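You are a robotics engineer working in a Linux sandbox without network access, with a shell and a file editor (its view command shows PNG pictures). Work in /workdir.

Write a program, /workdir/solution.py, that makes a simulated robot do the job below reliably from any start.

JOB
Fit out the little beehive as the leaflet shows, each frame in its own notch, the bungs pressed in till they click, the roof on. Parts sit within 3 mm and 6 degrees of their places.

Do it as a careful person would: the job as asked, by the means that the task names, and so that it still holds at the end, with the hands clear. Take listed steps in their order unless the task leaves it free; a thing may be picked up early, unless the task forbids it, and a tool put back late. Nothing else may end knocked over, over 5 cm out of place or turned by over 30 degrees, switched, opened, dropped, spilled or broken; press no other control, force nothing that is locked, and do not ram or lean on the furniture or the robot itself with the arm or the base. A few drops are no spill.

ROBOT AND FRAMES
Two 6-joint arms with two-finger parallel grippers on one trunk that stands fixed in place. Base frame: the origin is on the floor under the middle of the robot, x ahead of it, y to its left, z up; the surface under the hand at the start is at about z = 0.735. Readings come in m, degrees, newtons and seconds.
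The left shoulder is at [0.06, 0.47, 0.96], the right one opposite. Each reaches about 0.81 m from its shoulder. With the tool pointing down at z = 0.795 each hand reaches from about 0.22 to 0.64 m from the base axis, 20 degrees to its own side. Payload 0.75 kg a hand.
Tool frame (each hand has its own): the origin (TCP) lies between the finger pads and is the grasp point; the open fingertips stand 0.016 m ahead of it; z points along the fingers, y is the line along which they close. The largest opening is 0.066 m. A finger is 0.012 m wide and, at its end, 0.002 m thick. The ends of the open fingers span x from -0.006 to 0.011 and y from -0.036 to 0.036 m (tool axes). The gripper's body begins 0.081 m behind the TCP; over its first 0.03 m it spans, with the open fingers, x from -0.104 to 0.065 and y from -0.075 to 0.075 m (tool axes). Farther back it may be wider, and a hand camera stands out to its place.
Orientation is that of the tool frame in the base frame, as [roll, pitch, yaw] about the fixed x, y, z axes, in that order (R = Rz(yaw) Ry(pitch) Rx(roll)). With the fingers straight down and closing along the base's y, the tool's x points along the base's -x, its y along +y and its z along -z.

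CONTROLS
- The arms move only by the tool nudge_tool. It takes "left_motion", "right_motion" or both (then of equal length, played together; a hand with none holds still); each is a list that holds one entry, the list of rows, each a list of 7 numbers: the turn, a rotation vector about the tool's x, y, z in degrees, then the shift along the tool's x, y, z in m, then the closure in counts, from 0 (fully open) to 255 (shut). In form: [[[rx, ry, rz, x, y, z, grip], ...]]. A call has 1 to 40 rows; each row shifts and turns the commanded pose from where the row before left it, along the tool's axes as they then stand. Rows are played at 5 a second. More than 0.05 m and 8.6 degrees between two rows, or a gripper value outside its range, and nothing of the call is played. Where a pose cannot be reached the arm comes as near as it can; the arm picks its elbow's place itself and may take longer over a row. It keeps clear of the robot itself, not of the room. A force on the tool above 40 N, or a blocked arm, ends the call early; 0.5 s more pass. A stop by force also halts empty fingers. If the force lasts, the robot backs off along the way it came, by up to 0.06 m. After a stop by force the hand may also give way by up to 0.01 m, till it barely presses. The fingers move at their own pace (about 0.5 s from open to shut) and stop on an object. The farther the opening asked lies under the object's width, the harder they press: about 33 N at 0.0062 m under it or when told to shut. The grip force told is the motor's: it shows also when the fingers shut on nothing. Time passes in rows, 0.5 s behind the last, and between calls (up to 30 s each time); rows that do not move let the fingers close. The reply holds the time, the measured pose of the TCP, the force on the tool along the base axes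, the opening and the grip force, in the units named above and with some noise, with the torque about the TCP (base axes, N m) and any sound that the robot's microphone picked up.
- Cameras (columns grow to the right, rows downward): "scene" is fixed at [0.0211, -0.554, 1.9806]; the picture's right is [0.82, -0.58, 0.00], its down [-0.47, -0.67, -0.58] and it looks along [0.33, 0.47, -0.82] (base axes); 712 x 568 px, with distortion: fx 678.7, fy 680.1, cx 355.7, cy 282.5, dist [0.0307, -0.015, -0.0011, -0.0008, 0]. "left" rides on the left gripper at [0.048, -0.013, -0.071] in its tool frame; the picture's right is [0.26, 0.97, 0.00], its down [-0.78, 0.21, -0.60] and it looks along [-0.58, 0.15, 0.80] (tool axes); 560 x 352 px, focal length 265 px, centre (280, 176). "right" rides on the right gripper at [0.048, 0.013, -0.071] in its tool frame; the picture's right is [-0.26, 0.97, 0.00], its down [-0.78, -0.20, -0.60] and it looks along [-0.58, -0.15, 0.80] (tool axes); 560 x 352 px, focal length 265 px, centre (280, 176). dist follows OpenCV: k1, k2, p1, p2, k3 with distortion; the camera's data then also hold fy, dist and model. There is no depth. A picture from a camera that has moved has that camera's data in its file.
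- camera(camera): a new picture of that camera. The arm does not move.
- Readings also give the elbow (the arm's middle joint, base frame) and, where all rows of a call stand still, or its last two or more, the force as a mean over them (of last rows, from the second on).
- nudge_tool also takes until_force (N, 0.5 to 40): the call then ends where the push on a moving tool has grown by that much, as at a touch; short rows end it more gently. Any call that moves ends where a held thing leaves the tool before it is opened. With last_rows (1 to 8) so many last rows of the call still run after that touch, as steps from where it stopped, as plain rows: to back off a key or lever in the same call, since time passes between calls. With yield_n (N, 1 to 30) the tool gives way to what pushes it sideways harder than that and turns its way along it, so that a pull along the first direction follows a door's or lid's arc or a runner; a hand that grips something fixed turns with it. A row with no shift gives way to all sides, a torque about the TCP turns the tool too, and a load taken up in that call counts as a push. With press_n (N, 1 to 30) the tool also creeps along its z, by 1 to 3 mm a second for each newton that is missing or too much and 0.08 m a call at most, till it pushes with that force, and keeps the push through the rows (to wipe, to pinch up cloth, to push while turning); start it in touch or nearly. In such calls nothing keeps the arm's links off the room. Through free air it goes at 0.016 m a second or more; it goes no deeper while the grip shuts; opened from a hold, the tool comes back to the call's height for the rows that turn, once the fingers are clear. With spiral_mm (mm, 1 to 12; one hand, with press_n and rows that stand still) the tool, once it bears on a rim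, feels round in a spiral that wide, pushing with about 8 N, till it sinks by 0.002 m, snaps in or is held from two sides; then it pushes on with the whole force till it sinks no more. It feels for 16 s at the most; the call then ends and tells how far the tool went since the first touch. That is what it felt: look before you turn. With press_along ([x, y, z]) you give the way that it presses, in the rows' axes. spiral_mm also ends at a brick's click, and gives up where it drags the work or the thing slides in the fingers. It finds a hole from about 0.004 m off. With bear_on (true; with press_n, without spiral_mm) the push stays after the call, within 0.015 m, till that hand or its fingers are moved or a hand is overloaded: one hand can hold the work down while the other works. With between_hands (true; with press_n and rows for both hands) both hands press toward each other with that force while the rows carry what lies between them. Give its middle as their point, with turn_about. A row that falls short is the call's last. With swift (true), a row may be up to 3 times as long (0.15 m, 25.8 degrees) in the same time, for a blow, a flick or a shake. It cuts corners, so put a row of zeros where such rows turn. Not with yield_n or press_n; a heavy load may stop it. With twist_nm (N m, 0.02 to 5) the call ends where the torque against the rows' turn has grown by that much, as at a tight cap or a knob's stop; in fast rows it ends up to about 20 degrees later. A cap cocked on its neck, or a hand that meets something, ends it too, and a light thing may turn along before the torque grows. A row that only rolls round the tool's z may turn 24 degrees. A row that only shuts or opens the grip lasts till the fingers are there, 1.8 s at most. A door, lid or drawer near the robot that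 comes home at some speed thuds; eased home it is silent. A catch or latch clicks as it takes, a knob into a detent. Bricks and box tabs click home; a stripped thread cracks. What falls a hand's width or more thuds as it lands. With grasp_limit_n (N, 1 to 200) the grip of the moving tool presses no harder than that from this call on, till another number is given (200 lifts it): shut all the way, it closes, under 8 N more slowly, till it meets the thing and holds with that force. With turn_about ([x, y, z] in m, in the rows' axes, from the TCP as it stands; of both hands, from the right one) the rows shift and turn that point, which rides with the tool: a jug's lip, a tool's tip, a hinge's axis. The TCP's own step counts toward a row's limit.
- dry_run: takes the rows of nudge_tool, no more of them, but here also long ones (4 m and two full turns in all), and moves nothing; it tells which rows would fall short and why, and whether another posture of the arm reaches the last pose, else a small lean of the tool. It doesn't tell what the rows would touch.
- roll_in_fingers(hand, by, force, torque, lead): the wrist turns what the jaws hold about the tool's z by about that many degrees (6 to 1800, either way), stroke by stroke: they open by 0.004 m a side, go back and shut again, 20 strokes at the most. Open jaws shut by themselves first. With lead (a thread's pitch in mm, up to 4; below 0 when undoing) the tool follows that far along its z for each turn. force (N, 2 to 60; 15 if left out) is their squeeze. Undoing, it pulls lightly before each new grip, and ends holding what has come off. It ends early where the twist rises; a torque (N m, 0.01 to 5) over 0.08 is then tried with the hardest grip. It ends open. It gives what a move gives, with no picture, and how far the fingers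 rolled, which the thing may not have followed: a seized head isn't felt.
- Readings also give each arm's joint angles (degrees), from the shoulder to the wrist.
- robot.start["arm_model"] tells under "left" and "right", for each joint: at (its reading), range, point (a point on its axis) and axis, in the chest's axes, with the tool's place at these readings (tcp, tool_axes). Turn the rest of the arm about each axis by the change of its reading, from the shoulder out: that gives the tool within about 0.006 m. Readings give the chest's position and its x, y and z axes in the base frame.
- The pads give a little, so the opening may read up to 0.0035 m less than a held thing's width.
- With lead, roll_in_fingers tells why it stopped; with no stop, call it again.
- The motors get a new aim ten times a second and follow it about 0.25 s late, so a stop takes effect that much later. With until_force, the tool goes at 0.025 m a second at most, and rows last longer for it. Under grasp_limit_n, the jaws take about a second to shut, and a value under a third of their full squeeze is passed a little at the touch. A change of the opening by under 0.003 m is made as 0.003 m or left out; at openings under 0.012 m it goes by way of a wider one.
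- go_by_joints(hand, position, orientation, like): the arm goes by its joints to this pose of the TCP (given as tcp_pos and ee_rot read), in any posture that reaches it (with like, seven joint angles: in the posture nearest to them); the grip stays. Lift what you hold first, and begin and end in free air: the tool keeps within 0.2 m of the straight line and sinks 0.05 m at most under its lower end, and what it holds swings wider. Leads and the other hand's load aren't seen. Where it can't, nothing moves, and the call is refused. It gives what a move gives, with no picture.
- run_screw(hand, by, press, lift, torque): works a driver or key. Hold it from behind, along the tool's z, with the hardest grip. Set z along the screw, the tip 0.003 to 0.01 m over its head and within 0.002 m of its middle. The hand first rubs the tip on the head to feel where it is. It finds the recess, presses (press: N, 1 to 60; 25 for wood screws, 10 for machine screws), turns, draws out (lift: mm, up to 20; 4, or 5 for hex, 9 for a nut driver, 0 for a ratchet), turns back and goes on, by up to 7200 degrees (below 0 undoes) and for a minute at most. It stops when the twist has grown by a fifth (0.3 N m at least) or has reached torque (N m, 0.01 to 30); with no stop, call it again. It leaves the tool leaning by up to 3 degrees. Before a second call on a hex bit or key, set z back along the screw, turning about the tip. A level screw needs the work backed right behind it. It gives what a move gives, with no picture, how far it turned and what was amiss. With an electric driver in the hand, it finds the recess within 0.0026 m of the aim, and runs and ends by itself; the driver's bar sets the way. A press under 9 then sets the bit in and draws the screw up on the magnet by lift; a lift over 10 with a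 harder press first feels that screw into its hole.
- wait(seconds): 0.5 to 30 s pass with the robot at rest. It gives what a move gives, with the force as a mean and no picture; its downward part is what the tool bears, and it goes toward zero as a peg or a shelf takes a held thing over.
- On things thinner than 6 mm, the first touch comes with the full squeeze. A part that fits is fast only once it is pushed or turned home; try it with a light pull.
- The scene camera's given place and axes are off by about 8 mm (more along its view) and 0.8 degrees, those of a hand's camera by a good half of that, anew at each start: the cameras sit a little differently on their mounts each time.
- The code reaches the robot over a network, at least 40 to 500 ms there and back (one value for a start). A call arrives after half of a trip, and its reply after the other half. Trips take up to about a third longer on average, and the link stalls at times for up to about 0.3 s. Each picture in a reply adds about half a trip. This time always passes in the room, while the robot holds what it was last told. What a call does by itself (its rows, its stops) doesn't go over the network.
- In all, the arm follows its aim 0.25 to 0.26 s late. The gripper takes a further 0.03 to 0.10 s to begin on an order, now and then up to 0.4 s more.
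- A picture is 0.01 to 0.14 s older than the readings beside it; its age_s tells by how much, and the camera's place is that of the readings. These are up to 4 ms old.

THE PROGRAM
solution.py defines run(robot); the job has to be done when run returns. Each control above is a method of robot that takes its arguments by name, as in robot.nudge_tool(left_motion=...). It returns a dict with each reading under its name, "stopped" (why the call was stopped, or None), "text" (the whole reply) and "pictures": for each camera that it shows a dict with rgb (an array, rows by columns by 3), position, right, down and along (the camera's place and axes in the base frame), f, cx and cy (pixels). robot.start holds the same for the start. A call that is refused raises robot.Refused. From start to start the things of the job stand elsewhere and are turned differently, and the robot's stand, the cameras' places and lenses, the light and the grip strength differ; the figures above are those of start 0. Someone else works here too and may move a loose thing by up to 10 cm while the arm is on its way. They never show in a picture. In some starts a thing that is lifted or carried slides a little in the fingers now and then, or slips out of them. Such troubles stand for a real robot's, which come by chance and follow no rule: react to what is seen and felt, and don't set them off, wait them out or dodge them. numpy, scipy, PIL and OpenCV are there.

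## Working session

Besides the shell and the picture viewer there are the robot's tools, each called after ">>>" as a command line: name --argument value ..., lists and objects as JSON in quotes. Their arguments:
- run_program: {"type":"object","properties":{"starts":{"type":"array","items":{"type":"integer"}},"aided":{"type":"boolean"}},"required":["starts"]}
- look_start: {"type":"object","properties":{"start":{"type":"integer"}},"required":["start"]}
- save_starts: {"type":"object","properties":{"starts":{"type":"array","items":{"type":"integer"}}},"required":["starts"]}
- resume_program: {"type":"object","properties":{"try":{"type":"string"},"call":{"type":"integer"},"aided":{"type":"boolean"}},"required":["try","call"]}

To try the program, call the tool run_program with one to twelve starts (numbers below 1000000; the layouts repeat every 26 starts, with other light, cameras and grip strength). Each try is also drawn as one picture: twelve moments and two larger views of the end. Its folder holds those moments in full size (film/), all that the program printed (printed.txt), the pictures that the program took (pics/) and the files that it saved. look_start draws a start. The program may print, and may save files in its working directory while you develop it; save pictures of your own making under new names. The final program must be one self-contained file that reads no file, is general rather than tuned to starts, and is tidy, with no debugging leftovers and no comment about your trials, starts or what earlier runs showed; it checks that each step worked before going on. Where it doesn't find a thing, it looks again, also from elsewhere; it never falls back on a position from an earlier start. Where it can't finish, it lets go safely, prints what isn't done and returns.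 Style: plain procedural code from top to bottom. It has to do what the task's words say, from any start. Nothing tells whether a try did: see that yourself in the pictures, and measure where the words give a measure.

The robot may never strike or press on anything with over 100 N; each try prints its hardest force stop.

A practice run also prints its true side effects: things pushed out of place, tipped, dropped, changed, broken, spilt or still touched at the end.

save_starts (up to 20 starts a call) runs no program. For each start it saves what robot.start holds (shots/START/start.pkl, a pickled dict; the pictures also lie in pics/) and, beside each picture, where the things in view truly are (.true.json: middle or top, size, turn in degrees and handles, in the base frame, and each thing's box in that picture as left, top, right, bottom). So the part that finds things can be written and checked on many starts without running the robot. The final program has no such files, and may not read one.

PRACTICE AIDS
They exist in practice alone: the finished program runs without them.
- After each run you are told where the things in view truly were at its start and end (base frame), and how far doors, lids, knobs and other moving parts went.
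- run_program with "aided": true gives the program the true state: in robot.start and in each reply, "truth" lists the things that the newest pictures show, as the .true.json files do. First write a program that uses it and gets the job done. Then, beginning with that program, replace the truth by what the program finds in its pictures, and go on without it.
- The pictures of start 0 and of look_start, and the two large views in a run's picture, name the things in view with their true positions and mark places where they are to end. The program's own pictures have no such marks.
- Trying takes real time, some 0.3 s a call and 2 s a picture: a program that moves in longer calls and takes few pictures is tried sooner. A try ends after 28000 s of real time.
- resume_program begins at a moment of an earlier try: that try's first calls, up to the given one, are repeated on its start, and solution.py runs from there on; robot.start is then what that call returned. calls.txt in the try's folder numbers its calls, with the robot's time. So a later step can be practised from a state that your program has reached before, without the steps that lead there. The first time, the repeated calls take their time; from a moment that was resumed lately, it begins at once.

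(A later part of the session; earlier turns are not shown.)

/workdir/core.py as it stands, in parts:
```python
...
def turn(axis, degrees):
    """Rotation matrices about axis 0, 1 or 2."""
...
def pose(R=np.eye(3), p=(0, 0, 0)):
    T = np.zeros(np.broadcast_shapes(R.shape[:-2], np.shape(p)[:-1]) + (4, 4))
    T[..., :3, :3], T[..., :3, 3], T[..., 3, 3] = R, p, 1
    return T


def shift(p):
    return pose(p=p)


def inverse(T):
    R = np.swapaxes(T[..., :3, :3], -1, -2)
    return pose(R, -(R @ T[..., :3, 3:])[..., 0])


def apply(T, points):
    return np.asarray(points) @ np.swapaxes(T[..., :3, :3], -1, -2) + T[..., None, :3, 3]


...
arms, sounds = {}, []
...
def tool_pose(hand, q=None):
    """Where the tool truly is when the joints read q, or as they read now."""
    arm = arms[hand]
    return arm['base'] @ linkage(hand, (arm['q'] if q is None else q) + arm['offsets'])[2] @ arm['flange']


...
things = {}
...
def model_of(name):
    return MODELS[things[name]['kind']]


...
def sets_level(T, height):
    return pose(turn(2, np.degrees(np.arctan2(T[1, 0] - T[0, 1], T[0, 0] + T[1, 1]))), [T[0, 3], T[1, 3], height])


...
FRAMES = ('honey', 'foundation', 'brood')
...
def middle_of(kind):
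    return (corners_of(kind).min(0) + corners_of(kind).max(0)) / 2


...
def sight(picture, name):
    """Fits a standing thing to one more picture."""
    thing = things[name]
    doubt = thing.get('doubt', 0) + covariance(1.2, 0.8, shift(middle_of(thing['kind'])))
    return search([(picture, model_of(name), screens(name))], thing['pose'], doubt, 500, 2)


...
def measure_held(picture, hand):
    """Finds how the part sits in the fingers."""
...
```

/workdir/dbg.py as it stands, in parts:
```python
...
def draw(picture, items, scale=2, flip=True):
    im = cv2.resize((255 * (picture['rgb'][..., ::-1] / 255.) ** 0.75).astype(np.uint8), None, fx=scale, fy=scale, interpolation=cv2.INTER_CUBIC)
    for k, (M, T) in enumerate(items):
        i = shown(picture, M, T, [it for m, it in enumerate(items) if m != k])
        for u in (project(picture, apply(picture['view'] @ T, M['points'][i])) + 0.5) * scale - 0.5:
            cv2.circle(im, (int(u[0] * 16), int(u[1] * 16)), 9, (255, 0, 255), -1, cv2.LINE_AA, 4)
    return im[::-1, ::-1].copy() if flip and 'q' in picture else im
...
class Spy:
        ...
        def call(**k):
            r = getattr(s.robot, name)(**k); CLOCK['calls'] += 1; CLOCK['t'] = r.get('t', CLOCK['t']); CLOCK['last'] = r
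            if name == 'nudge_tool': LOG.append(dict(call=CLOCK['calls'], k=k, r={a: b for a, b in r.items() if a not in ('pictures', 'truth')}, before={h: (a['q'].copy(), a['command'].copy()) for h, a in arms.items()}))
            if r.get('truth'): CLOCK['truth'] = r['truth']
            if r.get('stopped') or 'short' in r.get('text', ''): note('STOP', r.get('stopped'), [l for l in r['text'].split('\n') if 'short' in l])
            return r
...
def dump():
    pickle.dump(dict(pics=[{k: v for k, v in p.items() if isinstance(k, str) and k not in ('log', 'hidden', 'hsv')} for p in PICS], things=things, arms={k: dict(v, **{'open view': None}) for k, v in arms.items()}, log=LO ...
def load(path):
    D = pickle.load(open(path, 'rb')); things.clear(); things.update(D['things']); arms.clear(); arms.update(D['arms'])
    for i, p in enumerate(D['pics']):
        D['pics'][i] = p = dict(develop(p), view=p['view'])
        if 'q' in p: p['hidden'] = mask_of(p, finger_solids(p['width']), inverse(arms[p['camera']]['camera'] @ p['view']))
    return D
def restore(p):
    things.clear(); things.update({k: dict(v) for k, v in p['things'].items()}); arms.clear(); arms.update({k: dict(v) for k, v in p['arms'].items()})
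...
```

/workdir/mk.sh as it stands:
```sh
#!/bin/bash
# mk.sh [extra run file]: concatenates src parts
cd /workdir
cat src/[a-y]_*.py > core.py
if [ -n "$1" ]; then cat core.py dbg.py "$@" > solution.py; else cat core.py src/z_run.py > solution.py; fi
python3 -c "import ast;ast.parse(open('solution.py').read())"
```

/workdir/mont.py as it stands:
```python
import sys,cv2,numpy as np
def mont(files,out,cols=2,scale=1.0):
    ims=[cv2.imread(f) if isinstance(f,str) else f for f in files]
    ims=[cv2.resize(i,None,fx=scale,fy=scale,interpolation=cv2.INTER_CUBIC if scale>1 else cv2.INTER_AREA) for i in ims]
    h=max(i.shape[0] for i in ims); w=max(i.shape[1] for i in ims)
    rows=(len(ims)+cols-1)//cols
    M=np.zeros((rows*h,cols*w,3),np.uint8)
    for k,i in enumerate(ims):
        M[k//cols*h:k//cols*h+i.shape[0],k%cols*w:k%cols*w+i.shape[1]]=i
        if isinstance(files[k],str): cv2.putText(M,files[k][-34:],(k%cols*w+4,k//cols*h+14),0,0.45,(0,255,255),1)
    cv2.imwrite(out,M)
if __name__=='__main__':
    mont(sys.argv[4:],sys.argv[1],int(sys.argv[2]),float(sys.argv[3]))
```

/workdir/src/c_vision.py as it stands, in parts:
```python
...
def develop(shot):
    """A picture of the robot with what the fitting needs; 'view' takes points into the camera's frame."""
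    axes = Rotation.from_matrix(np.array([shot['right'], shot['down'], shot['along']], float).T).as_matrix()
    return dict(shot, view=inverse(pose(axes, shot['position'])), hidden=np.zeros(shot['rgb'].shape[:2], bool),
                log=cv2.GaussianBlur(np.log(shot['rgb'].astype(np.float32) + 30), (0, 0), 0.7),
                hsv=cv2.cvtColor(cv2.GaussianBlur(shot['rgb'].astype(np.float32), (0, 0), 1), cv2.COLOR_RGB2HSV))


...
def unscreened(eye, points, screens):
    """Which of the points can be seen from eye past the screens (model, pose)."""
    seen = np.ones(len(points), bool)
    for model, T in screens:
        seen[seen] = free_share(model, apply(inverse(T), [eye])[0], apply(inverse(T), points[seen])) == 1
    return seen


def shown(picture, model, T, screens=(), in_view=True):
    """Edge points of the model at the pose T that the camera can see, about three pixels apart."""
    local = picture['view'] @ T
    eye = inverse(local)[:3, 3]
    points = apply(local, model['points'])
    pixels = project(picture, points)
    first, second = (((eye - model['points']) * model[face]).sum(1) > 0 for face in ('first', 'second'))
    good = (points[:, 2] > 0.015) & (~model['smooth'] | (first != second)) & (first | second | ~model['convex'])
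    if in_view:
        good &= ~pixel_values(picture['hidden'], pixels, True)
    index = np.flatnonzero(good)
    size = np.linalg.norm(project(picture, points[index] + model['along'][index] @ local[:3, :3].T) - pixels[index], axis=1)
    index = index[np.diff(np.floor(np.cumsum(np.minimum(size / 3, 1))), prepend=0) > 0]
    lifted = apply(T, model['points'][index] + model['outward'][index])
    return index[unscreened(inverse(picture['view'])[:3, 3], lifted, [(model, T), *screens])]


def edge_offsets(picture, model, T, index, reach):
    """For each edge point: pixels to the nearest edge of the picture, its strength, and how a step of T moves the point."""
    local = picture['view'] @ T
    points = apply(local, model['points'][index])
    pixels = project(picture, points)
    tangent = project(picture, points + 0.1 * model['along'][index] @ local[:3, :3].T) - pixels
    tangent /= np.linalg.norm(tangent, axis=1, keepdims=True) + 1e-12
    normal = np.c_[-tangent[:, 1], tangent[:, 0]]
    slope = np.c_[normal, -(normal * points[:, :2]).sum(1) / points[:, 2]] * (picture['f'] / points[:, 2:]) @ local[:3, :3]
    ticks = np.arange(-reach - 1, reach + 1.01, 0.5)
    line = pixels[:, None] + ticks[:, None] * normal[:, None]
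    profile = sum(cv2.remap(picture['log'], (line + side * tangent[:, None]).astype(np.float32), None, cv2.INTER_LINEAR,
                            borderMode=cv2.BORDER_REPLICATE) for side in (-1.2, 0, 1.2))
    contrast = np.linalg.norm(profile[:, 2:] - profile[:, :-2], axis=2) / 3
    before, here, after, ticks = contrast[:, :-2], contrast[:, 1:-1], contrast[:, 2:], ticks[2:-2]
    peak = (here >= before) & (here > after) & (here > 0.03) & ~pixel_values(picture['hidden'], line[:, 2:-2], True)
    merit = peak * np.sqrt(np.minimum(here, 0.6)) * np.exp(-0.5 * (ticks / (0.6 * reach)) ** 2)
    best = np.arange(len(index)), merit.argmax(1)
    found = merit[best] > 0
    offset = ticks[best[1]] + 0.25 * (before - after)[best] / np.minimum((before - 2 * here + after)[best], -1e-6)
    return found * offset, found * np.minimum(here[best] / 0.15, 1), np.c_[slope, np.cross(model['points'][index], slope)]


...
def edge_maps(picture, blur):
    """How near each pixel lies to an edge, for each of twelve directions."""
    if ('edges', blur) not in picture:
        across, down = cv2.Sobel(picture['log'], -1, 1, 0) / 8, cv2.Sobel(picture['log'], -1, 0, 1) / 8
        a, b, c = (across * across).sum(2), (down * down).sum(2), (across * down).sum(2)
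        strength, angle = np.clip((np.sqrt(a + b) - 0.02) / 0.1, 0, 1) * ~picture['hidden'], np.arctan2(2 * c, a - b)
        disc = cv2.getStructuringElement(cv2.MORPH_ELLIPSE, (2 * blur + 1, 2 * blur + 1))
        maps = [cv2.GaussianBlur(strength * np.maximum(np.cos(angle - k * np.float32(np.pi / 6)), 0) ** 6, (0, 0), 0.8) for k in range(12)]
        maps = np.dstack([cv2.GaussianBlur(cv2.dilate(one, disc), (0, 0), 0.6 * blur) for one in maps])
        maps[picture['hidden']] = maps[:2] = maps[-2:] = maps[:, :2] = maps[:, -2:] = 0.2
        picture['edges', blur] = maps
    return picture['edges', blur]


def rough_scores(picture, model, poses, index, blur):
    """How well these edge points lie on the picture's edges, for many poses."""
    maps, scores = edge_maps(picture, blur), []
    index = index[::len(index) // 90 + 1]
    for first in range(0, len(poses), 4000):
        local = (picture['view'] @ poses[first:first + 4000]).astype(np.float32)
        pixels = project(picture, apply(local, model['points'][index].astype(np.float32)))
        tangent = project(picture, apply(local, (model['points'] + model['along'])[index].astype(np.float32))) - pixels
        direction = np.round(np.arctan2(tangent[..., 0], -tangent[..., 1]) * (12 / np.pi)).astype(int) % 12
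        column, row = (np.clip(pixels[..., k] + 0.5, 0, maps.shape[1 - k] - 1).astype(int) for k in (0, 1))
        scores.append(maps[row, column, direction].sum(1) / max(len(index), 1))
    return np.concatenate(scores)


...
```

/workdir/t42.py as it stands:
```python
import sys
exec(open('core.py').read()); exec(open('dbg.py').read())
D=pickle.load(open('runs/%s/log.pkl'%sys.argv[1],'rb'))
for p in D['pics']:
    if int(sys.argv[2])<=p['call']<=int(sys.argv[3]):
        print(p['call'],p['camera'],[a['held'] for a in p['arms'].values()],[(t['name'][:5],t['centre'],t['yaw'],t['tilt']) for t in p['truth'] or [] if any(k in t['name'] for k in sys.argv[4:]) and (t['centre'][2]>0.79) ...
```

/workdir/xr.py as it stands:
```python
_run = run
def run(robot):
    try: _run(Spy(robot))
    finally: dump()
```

```bash
cd /workdir && cat > vw.py <<'EOF'
# vw.py run name call... : pictures with the estimate of a thing (as noted at the NEXT picture / or same) drawn in
import sys
exec(open('core.py').read()); exec(open('dbg.py').read())
from mont import mont
D=load('runs/%s/log.pkl'%sys.argv[1]); name=sys.argv[2]; ims=[]
P=D['pics']
for k,p in enumerate(P):
    if p['call'] in map(int,sys.argv[3:]):
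        restore(p); n=P[min(k+1,len(P)-1)]
        hand=next((h for h,a in arms.items() if a['held']==name),None)
        T=tool_pose(hand)@n['things'][name]['in tool'] if hand else n['things'][name]['pose']
        if T is None: T=things[name]['pose']
        ims.append(draw(p,[(model_of(name),T)] if T is not None else [],scale=1.6 if 'q' in p else 1)); cv2.putText(ims[-1],str(p['call']),(5,20),0,0.7,(0,255,255),2)
mont(ims,'v/m.png',2)
EOF
python3 vw.py 032_start2 "frame 5" 132 142 144 209
```

```text
(no output)
```

View /workdir/v/m.png

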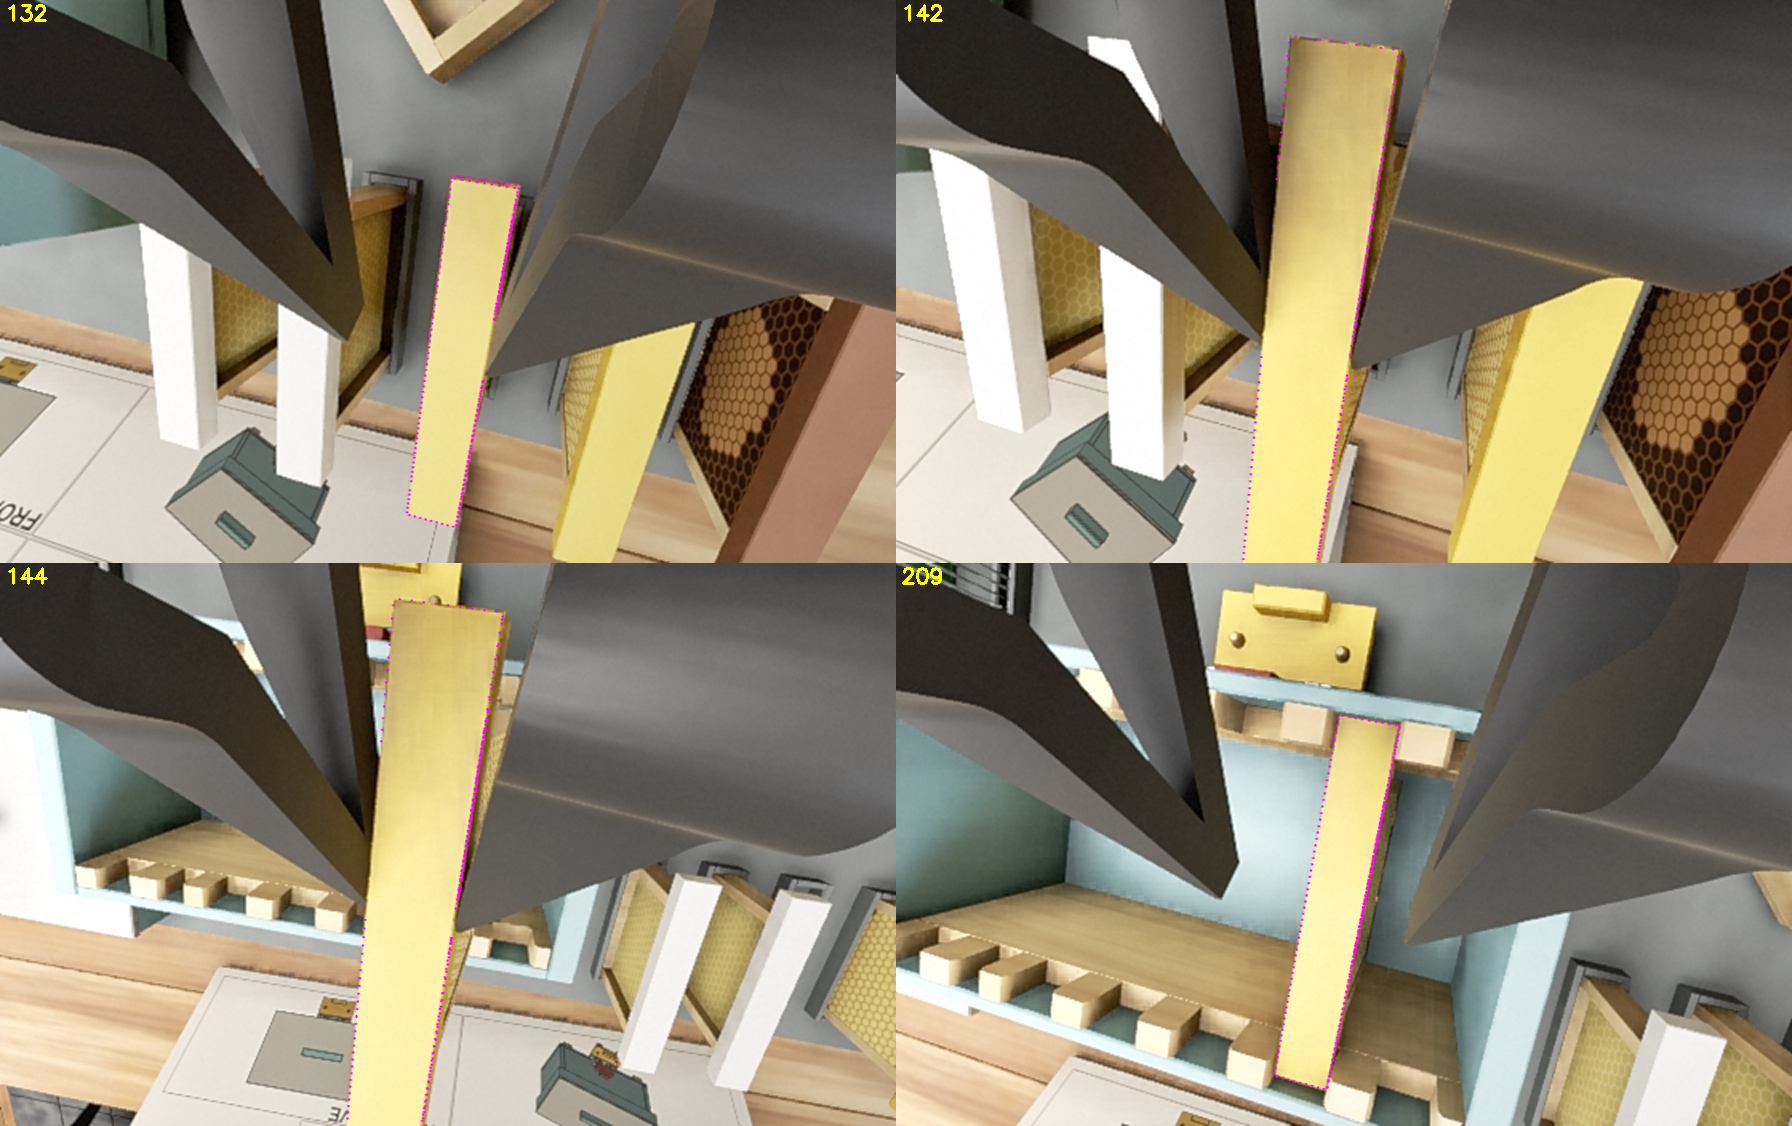

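```bash
cd /workdir && cat > t43.py <<'EOF'
# offline: redo held fits and sights of logged runs, compare with truth
import sys
exec(open('core.py').read()); exec(open('dbg.py').read())
def note(*a): pass
NAME={'honey':'honey frame','foundation':'foundation frame','brood':'brood frame','excluder':'queen excluder','feeder':'frame feeder','landing':'landing board','block':'entrance block','crown':'crown board','roof':'hive roof','bung':'feed hole bung'}
def compare(p,kind,T,W):
    c=apply(W@T,[middle_of(kind)])[0]
    ts=[t for t in p['truth'] or [] if t['name']==NAME[kind]]
    if not ts: return None
    t=min(ts,key=lambda t:np.linalg.norm(t['centre']-c))
    return np.r_[(c-t['centre'])*1000, np.degrees(np.arccos(T[2,2]))-t['tilt'], (np.degrees(np.arctan2((W@T)[1,0],(W@T)[0,0]))-t['yaw'])%180-90]
rows={}
for run in sys.argv[1:]:
    D=load('runs/%s/log.pkl'%run); P=D['pics']
    h=next(t for t in P[0]['truth'] if t['name']=='mating hive box'); H=P[1]['things']['hive']['pose']
    W=pose(turn(2,h['yaw']+90),[h['centre'][0],h['centre'][1],0.744])@shift([0.0291,0,0])@inverse(H)
    prev=None
    for k,p in enumerate(P[:130]):
        if 'q' not in p: continue
        restore(p); hand=p['camera']; name=arms[hand]['held']
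        if name and prev is None or (name and not prev['arms'][hand]['held']):
            try: measure_held(p,hand)
            except Trouble: print('fail',run,p['call']); prev=p; continue
            r=compare(p,things[name]['kind'],tool_pose(hand)@things[name]['in tool'],W)
            if r is not None: rows.setdefault('held '+things[name]['kind'],[]).append(r)
            restore(prev); arms[hand]['held']=None
            if things[name]['pose'] is not None:
                things[name]['pose']=sets_level(things[name]['pose']@shift([0,0,0.076]),things[name]['pose'][2,3]) if things[name]['kind'] in FRAMES else things[name]['pose']
                fit=sight(prev,name); r=compare(prev,things[name]['kind'],fit['pose'],W)
                if r is not None: rows.setdefault('before '+things[name]['kind'],[]).append(r)
        prev=p
for k,v in sorted(rows.items()):
    v=np.array(v); print('%-18s'%k,len(v),'median',np.median(v,0).round(1),'mad',(1.48*np.median(np.abs(v-np.median(v,0)),0)).round(1),'tilt errs',np.sort(np.abs(v[:,3]))[::-1][:8].round(1))
EOF
time python3 t43.py 032_start2 032_start3 032_start7 032_start9 032_start1
```

```text
Traceback (most recent call last):
  File "/workdir/t43.py", line 14, in <module>
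    D=load('runs/%s/log.pkl'%run); P=D['pics']
  File "<string>", line 42, in load
FileNotFoundError: [Errno 2] No such file or directory: 'runs/032_start1/log.pkl'

real	0m17.705s
user	0m16.273s
sys	0m1.788s
```

```bash
cd /workdir && tail -3 runs/032_start1/printed.txt | cut -c1-200; dmesg 2>/dev/null | tail -3; cat /sys/fs/cgroup/memory.events 2>/dev/null; python3 t43.py 032_start2 032_start3 032_start7 032_start9 032_start4
python3 - <<'EOF'
def sub(path, old, new):
    s=open(path).read(); assert s.count(old)==1,(path,old,s.count(old)); open(path,'w').write(s.replace(old,new))
c='src/c_vision.py'
sub(c,"""    return index[unscreened(inverse(picture['view'])[:3, 3], lifted, [(model, T), *screens])]
""","""    index = index[unscreened(inverse(picture['view'])[:3, 3], lifted, [(model, T), *screens])]

    # An edge that shows close behind a nearer one would be mistaken for it.
    pairs = index[KDTree(pixels[index]).query_pairs(4, output_type='ndarray')]
    depth = points[pairs, 2]
    return np.setdiff1d(index, pairs[depth > depth[:, ::-1] * (1 + 12 / picture['f'])])
""")
sub(c,"picture['edges', blur] = maps\n","picture['edges', blur] = (250 * maps).astype(np.uint8)\n")
sub(c,"scores.append(maps[row, column, direction].sum(1) / max(len(index), 1))","scores.append(maps[row, column, direction].sum(1) / 250 / max(len(index), 1))")
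EOF
./mk.sh xr.py; echo; python3 t43.py 032_start2 032_start3 032_start7 032_start9 032_start4
```

```text
[272 796s] spot frame 5 2 NOT FOUND
[280 839s] spot frame 5 4 NOT FOUND
[293 898s] spot frame 5 8 NOT FOUND
before block       5 median [ 0.1 -0.2  0.1  0.9 -0.1] mad [1.  0.3 0.1 0.3 0.4] tilt errs [1.6 1.1 0.9 0.7 0.7]
before brood       4 median [ 1.  -1.  -0.8  1.6 -0.1] mad [2.  1.2 0.8 1.  0.2] tilt errs [3.1 1.9 1.4 0.5]
before foundation  17 median [-0.1 -0.2  1.3  0.8 -0.1] mad [0.6 0.9 0.7 0.7 0.1] tilt errs [3.6 3.1 2.3 1.7 1.6 1.4 1.3 0.9]
before honey       31 median [-0.1  0.2  1.3  0.6  0.1] mad [1.3 0.5 1.3 0.3 0.3] tilt errs [4.4 3.8 2.1 2.1 2.1 1.5 1.5 0.9]
before landing     5 median [ 0.5 -0.1 -0.2  0.1  0. ] mad [1.2 0.8 0.2 0.2 0.7] tilt errs [0.3 0.3 0.1 0.1 0. ]
held block         5 median [-0.4  0.3 -2.6  0.5  0.2] mad [0.8 0.6 0.6 0.4 0.3] tilt errs [1.2 0.6 0.5 0.2 0.2]
held brood         4 median [-0.2 -1.9 -1.7  2.9  0.3] mad [2.6 3.  0.7 4.4 0.2] tilt errs [5.9 5.9 0.6 0.1]
held foundation    17 median [ 0.6 -0.3  0.   0.6  0. ] mad [0.6 0.9 0.9 0.6 0.3] tilt errs [6.  4.6 4.2 3.5 1.1 0.8 0.7 0.7]
held honey         31 median [ 0.5 -0.7 -0.6  2.4 -0. ] mad [0.5 1.1 0.9 2.3 0.5] tilt errs [8.7 8.  7.5 7.3 6.2 5.  4.4 4.2]
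held landing       5 median [ 0.6 -0.1 -0.1  0.6  0.1] mad [1.5 1.1 0.4 0.1 0.3] tilt errs [0.7 0.7 0.7 0.6 0.2]

before block       5 median [ 0.1 -0.2  0.1  1.1 -0. ] mad [1.1 0.4 0.2 0.6 0.5] tilt errs [1.8 1.7 1.1 0.7 0.7]
before brood       4 median [ 1.1  0.4 -0.6  0.4 -0. ] mad [2.  0.6 0.7 0.3 0.5] tilt errs [0.7 0.6 0.3 0.2]
before foundation  17 median [-0.1  0.3  1.2  0.4 -0.1] mad [0.9 0.5 0.7 0.1 0.2] tilt errs [0.8 0.8 0.7 0.6 0.5 0.5 0.4 0.4]
before honey       31 median [-0.1  0.2  1.4  0.5  0. ] mad [1.2 0.6 1.  0.4 0.4] tilt errs [1.2 1.  0.8 0.8 0.8 0.8 0.7 0.7]
before landing     5 median [ 0.5 -0.1 -0.1  0.1  0. ] mad [1.2 0.7 0.2 0.  0.7] tilt errs [0.3 0.2 0.1 0.1 0.1]
held block         5 median [-0.4  0.3 -2.6  0.7  0. ] mad [1.1 0.7 0.5 0.6 0.3] tilt errs [1.1 1.1 0.7 0.5 0.5]
held brood         4 median [-0.3  0.  -1.5  0.4  0.4] mad [1.5 0.5 0.3 0.8 0.2] tilt errs [1.2 0.6 0.5 0.1]
held foundation    17 median [ 0.6 -0.  -0.   0.5 -0. ] mad [0.8 0.6 0.4 0.3 0.4] tilt errs [2.4 1.  0.8 0.7 0.6 0.6 0.6 0.6]
held honey         31 median [ 0.5  0.1 -0.5  1.2 -0. ] mad [0.5 0.6 0.6 0.9 0.4] tilt errs [4.6 2.3 2.1 2.  1.9 1.9 1.8 1.8]
held landing       5 median [ 0.6 -0.1 -0.1  0.6  0.1] mad [1.5 1.1 0.4 0.1 0.3] tilt errs [0.7 0.7 0.6 0.6 0.2]
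```

```bash
cd /workdir && python3 - <<'EOF'
def sub(path, old, new):
    s=open(path).read(); assert s.count(old)==1,(path,old,s.count(old)); open(path,'w').write(s.replace(old,new))
c='src/c_vision.py'
sub(c,"""log=cv2.GaussianBlur(np.log(shot['rgb'].astype(np.float32) + 30), (0, 0), 0.7),""","""light=cv2.GaussianBlur(shot['rgb'].astype(np.float32) + 30, (0, 0), 0.7),""")
sub(c,"cv2.remap(picture['log'],","cv2.remap(picture['light'],")
sub(c,"""    contrast = np.linalg.norm(profile[:, 2:] - profile[:, :-2], axis=2) / 3
""","""    contrast = np.linalg.norm((profile[:, 2:] - profile[:, :-2]) / profile.mean(1, keepdims=True), axis=2)
""")
sub(c,"""        across, down = cv2.Sobel(picture['log'], -1, 1, 0) / 8, cv2.Sobel(picture['log'], -1, 0, 1) / 8
""","""        across, down = (cv2.Sobel(np.log(picture['light']), -1, *way) / 8 for way in ((1, 0), (0, 1)))
""")
sub('dbg.py',"('log', 'hidden', 'hsv')","('light', 'hidden', 'hsv')")
EOF
./mk.sh xr.py; echo; python3 t43.py 032_start2 032_start3 032_start7 032_start9 032_start4
```

```text
before block       5 median [ 0.1 -0.3 -0.1  1.1  0.1] mad [1.1 0.3 0.2 0.5 0.4] tilt errs [2.  1.7 1.1 0.7 0.7]
before brood       4 median [ 1.   0.3 -1.   0.4 -0. ] mad [2.  0.6 0.9 0.1 0.3] tilt errs [0.6 0.5 0.4 0.3]
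before foundation  17 median [ 0.   0.2  0.6  0.3 -0.1] mad [0.6 0.5 0.7 0.1 0.2] tilt errs [0.7 0.7 0.6 0.5 0.4 0.4 0.3 0.3]
before honey       31 median [0.1 0.2 0.9 0.3 0. ] mad [1.2 0.5 0.5 0.2 0.3] tilt errs [1.  0.9 0.8 0.7 0.7 0.7 0.6 0.5]
before landing     5 median [ 0.5 -0.1 -0.2  0.1  0. ] mad [1.3 0.8 0.2 0.1 0.7] tilt errs [0.3 0.2 0.2 0.1 0.1]
held block         5 median [-0.4  0.2 -2.6  0.4  0. ] mad [1.1 0.6 0.4 0.8 0.3] tilt errs [1.3 0.9 0.4 0.4 0.3]
held brood         4 median [-0.4  0.  -1.7 -0.1  0.3] mad [1.6 0.3 0.2 0.4 0.3] tilt errs [0.8 0.6 0.2 0.1]
held foundation    17 median [ 0.6 -0.  -0.1  0.5 -0. ] mad [0.8 0.5 0.6 0.4 0.3] tilt errs [2.3 1.7 1.1 0.7 0.7 0.7 0.7 0.6]
held honey         31 median [ 0.4  0.1 -0.5  0.9  0. ] mad [0.5 0.6 0.6 0.7 0.3] tilt errs [2.3 1.8 1.6 1.6 1.5 1.4 1.4 1.3]
held landing       5 median [ 0.6 -0.2 -0.2  0.5  0.1] mad [1.6 1.  0.5 0.5 0.2] tilt errs [1.1 0.7 0.7 0.5 0.2]
```

```bash
cd /workdir && grep "block" runs/032_start7/printed.txt runs/032_start3/printed.txt | grep -v spot | cut -d: -f2 | cut -c1-150; python3 t42.py 032_start7 0 5 x; python3 - <<'EOF'
import pickle
D=pickle.load(open('/workdir/runs/032_start3/log.pkl','rb'))
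for p in D['pics']:
    if any(a['held']=='entrance block' for a in p['arms'].values()): print(p['call'],[(t['centre'],t['size'],t['tilt'],t['foot_top_z']) for t in p['truth'] if 'block' in t['name']])
EOF
```

```text
[66 266s] confirm entrance block score 0.49 n 132 strain 0.1 at [ 289.4 -173.5  735.4    0.8   -2.1   74.4]
[70 276s] PLAN entrance block right 3.611 0 [ 291.7 -166.4  783.2 -179.8  -20.4 -104.4] True
[73 288s] before entrance block score 0.63 n 109 strain 0.3 at [ 290.  -175.1  735.1   -0.6    0.5   75.2] [ 0.1 -0.3 -0.1 -0.4  0.1 -0.5] opening 0.0
[84 298s] held entrance block score 0.95 n 100 [-0.9  0.2  0.8 -1.3 -0.5 -0.2] width 24.8
[86 306s] held entrance block score 0.94 n 58 [-0.   0.1 -0.1  0.7 -0.9  0. ] width 24.8
[95 314s] held entrance block score 0.95 n 59 [-0.2  0.   0.6  1.3  0.1  0.9] width 24.8
[106 323s] held entrance block score 0.93 n 52 [-0.1  0.2  0.2  0.7 -0.3  0.2] width 24.8
[112 328s] seated entrance block drop 0 left -1.8
[117 343s] confirm entrance block score 0.72 n 113 strain 0.6 at [478.7 -17.6 767.   -0.5   2.1 179.7]
[117 343s] MISS entrance block [-0.5  -0.08  1.22] 2.185
[57 237s] confirm entrance block score 0.75 n 131 strain 0.3 at [ 485.7 -406.1  743.9    0.4    1.8 -179.3]
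[57 237s] PLAN entrance block right 3.835 0 [ 492.8 -405.7  792.8 -179.6  -18.2 -179.5] True
[59 243s] before entrance block score 0.84 n 117 strain 0.2 at [ 485.2 -405.9  744.4    0.5    1.5 -179.2] [ 0.4 -0.2  0.1  0.1 -0.3  0.1] opening 0.0
[69 252s] held entrance block score 0.82 n 106 [ 0.   0.1  0.1 -0.8  1.6  0.4] width 24.8
[72 269s] held entrance block score 0.91 n 105 [-0.8  0.   1.9 -0.  -0.1  0.2] width 24.8
[80 275s] held entrance block score 0.83 n 22 [ 0.1 -0.  -0.   0.3 -0.8 -0.5] width 24.8
[87 281s] seated entrance block drop 0 left -0.7
[92 295s] confirm entrance block score 0.75 n 106 strain 0.5 at [476.5 -20.2 766.1  -0.4  -1.2  -0.2]
[92 295s] MISS entrance block [0.99 0.27 0.32] 1.279
3 scene [None, None] [('matin', [0.526, -0.035, 0.802], -90.0, 0)]
69 [([0.492, -0.421, 0.786], [0.05, 0.012, 0.044], 0, [0.764, 0.808])]
72 [([0.47, -0.037, 0.818], [0.05, 0.012, 0.044], 1, [0.796, 0.841])]
80 [([0.482, -0.035, 0.801], [0.05, 0.012, 0.044], 1, [0.779, 0.824])]
```

```bash
cd /workdir && python3 vw.py 032_start3 "entrance block" 59 69 72 80
```

```text
(no output)
```

View /workdir/v/m.png

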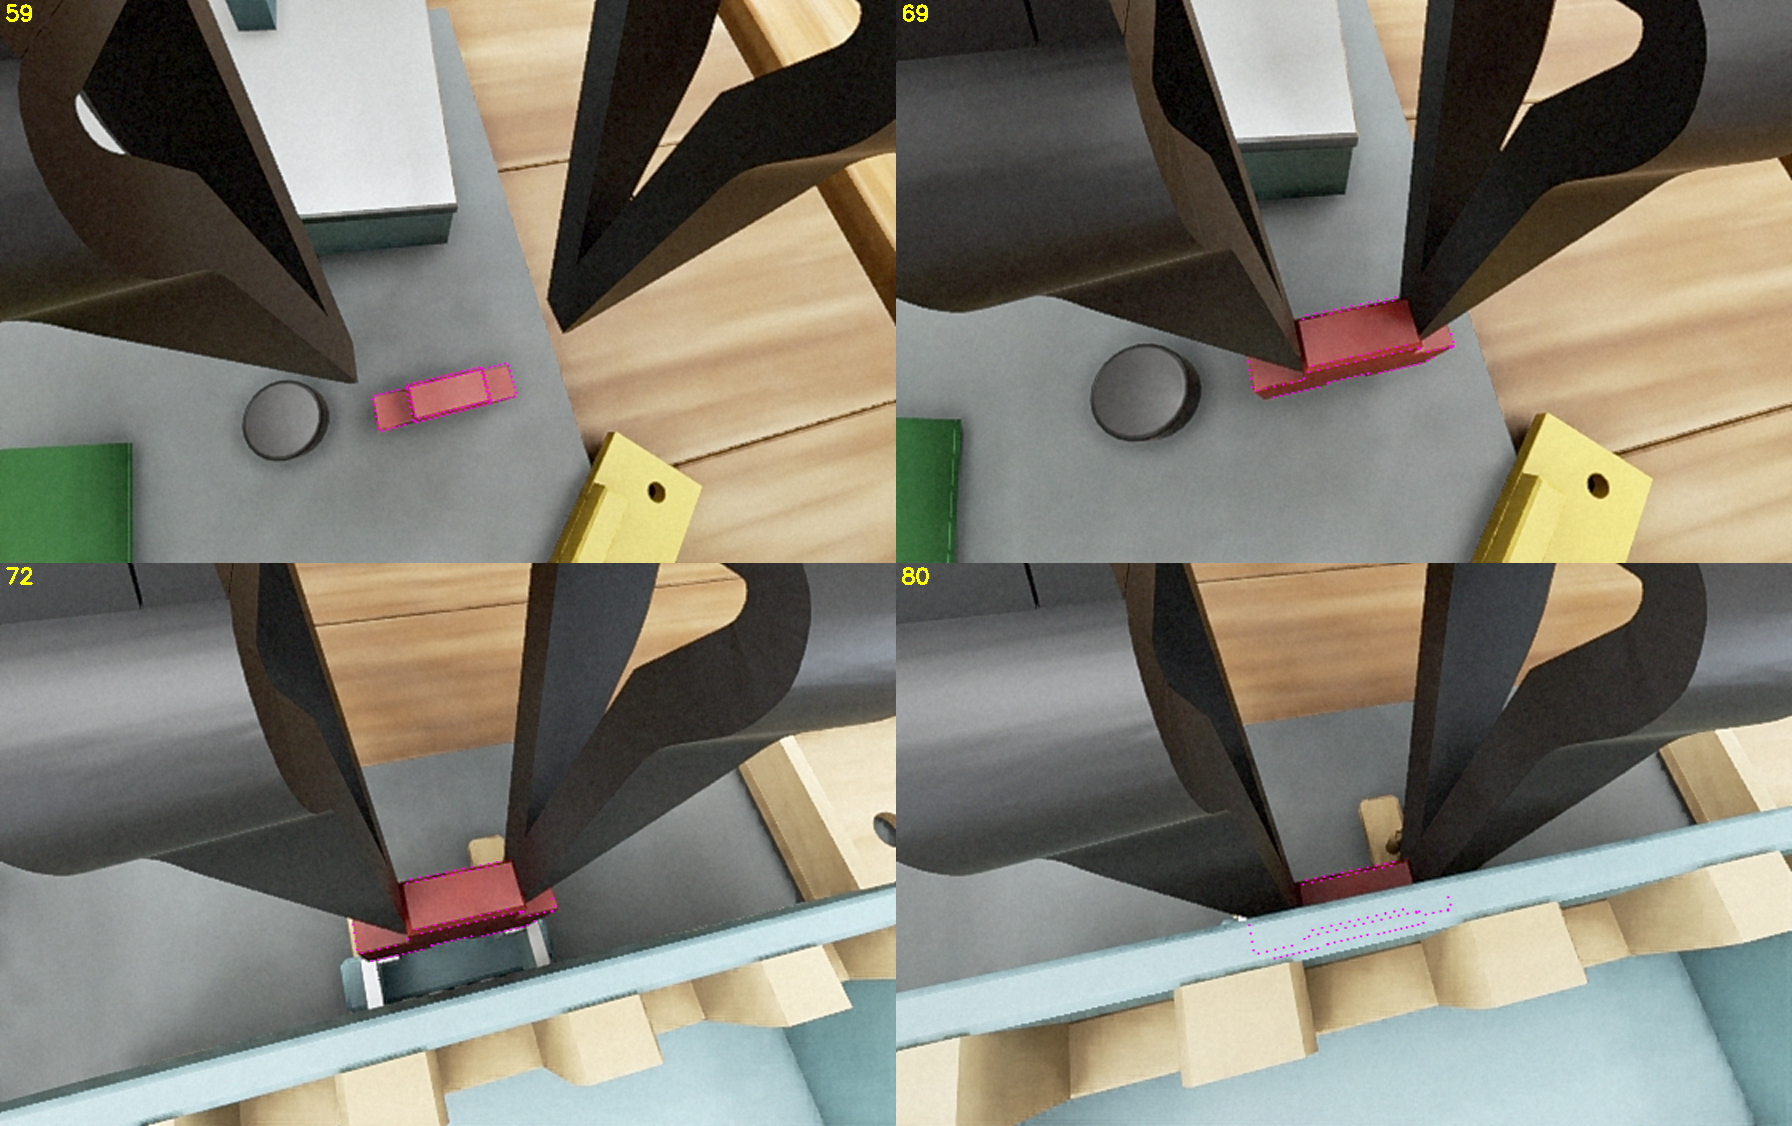

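```bash
cd /workdir && grep -n "PLAN frame 5" -A22 runs/032_start1/printed.txt | grep -v "base score" | cut -c1-250 | head -24; echo; grep -n "seated frame 5 drop 0 left 2.2" -A22 runs/032_start9/printed.txt | grep -v "base score" | cut -c1-250 | head -24
```

```text
70:[169 511s] PLAN frame 5 left 3.925 0 [ 617.4  364.1  828.  -178.6  -40.2   -0.2] True
71-[172 525s] before frame 5 score 0.90 n 219 strain 1.8 at [627.2 364.8 745.9   0.4   0.4   0.3] [-0.6 -0.9  1.1 -0.7  0.6 -0.3] opening 0.04
72-   lower 0.5 -0.5 -13.0 r0.3 o0 f3 | 2.2 0.9 -8.1 r0.5 o0 f3 | 0.7 0.7 -5.4 r0.8 o0 f3 | 0.2 0.1 -4.1 r0.9 o0 f3 | 0.4 -1.0 -1.1 r0.9 o0 f4 | -1.3 -0.6 -0.2 r0.9 o1 f3 (6)
73-[179 535s] closed 0.0172 0.018
74-[181 537s] held frame 5 score 0.73 n 209 [-1.  -0.5 -0.3  0.6  1.5 -0.8] width 17.2
75-[183 544s] held frame 5 score 0.72 n 208 [ 0.1  0.  -0.2 -0.1  0.  -0. ] width 17.2
77-   lower -0.7 -1.9 -11.0 r0.6 o0 f-3 | -1.2 -0.8 -8.0 r0.7 o0 f-3 | -0.2 -1.2 -0.9 r0.9 o0 f3 | 0.8 0.2 -1.2 r0.8 o2 f-0 | 0.8 0.2 -1.2 r0.8 o3 f-2 | 0.6 0.5 -1.3 r0.7 o5 f-1 | -0.1 1.3 -0.4 r0.4 o5 f2 (7)
78-[191 553s] held frame 5 score 0.76 n 214 [-1.5  0.2 -0.9 -1.4  4.5 -2.3] width 17.2
80-[191 553s] gate 0.0891 0.08911
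81-   lower 5.8 -5.0 -14.5 r0.5 o0 f6 | 5.0 -6.2 3.1 r2.3 o0 f2 (2)
82-[195 559s] held frame 5 score 0.76 n 214 [ 0.8 -0.3 -0.5  0.  -1.7  0. ] width 17.2
84-[195 559s] gate 0.0891 0.085
85-   lower -10.4 -7.4 -39.2 r2.5 o0 f17 | -10.5 -7.2 -39.2 r2.5 o4 f14 (2)
86-[198 564s] held frame 5 score 0.57 n 216 [-0.3  0.4 -0.7  0.5 -1.6 -2. ] width 17.2
88-[198 564s] gate 0.018 0.05358
89-   lower -5.3 -2.0 -38.6 r1.7 o0 f22 | -2.3 -0.7 -22.9 r0.7 o0 f21 | -2.3 -0.6 -23.0 r0.8 o4 f21 (3)
90-[203 572s] held frame 5 score 0.61 n 215 [ 0.9  1.2  0.7 -1.1 -4.2  0.3] width 13.7
92-[203 572s] gate 0.018 0.03982

89:[202 488s] seated frame 5 drop 0 left 2.2
90-[206 496s] hive 2 score 0.73 n 968 [ 1.   0.3  0.2 -0.1 -0.  -0.3]
91-[206 496s] HIVE MOVED [ 0.6  0.5  0.   0.   0.  -0.3]
92-[206 496s] confirm frame 5 score 0.68 n 260 strain 1.0 at [558.3  48.1 775.5  -1.3  -0.3  -0.5]
93-[206 496s] PLAN frame 5 left 11.82 0 [ 537.8   50.3  863.3 -177.8   55.3 -178.7] True
94-[208 506s] before frame 5 score 0.79 n 116 strain 1.7 at [558.   47.7 774.4  -0.5   0.2  -0.3] [-0.3 -0.4 -1.1  0.7  0.5  0.2] opening 0.04
95-   lower -0.3 0.2 -14.4 r0.3 o0 f2 | -0.1 0.4 -10.7 r0.3 o0 f4 | 0.8 0.8 -8.1 r0.2 o1 f4 | 0.4 0.1 -5.6 r0.4 o1 f3 | -0.3 0.0 -3.9 r0.4 o1 f3 | -0.5 -0.3 -1.6 r0.4 o0 f3 | -0.5 -0.5 -0.9 r0.4 o1 f3 | 0.0 -1.4 0.6 r0.3 o1 f3 (8)
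96-[217 517s] closed 0.0172 0.018
97-[219 522s] held frame 5 score 0.77 n 174 [-5.5  4.3 -0.6 -4.2  5.3 -4.3] width 17.2
98-[221 526s] held frame 5 score 0.85 n 223 [-2.2  0.5  3.9 -0.  -0.6  0. ] width 17.2
100-   lower 0.4 -0.9 -16.2 r0.4 o0 f2 | 0.7 -0.8 -7.7 r1.0 o0 f-0 | -0.0 0.5 -3.4 r1.1 o0 f-1 | -0.0 0.6 -3.4 r1.0 o2 f0 | -0.0 1.0 -1.7 r0.8 o1 f2 | -0.6 -0.3 -0.7 r0.5 o2 f2 (6)
101-[228 533s] held frame 5 score 0.85 n 225 [-0.3 -0.1 -0.5 -0.  -0.4  0.1] width 17.2
103-[228 533s] gate 0.0891 0.08568
104-   lower -0.4 2.1 -18.7 r0.3 o0 f2 | -0.8 1.1 -16.3 r0.4 o2 f2 | -0.8 1.1 -16.3 r0.4 o6 f4 | -0.9 -0.0 -13.9 r0.3 o7 f6 (4)
105-[233 540s] held frame 5 score 0.75 n 105 [-1.7 -1.  -4.5  0.2 -0.4  0.4] width 17.2
107-[233 540s] gate 0.018 0.03199
108-   lower -0.7 -1.6 -16.8 r0.7 o0 f4 | -0.9 0.4 -16.6 r0.1 o4 f6 (2)
109-[237 545s] held frame 5 score 0.67 n 88 [-0.5  0.1  0.8 -0.1  0.2  0. ] width 17.2
111-[237 545s] gate 0.018 0.03
```

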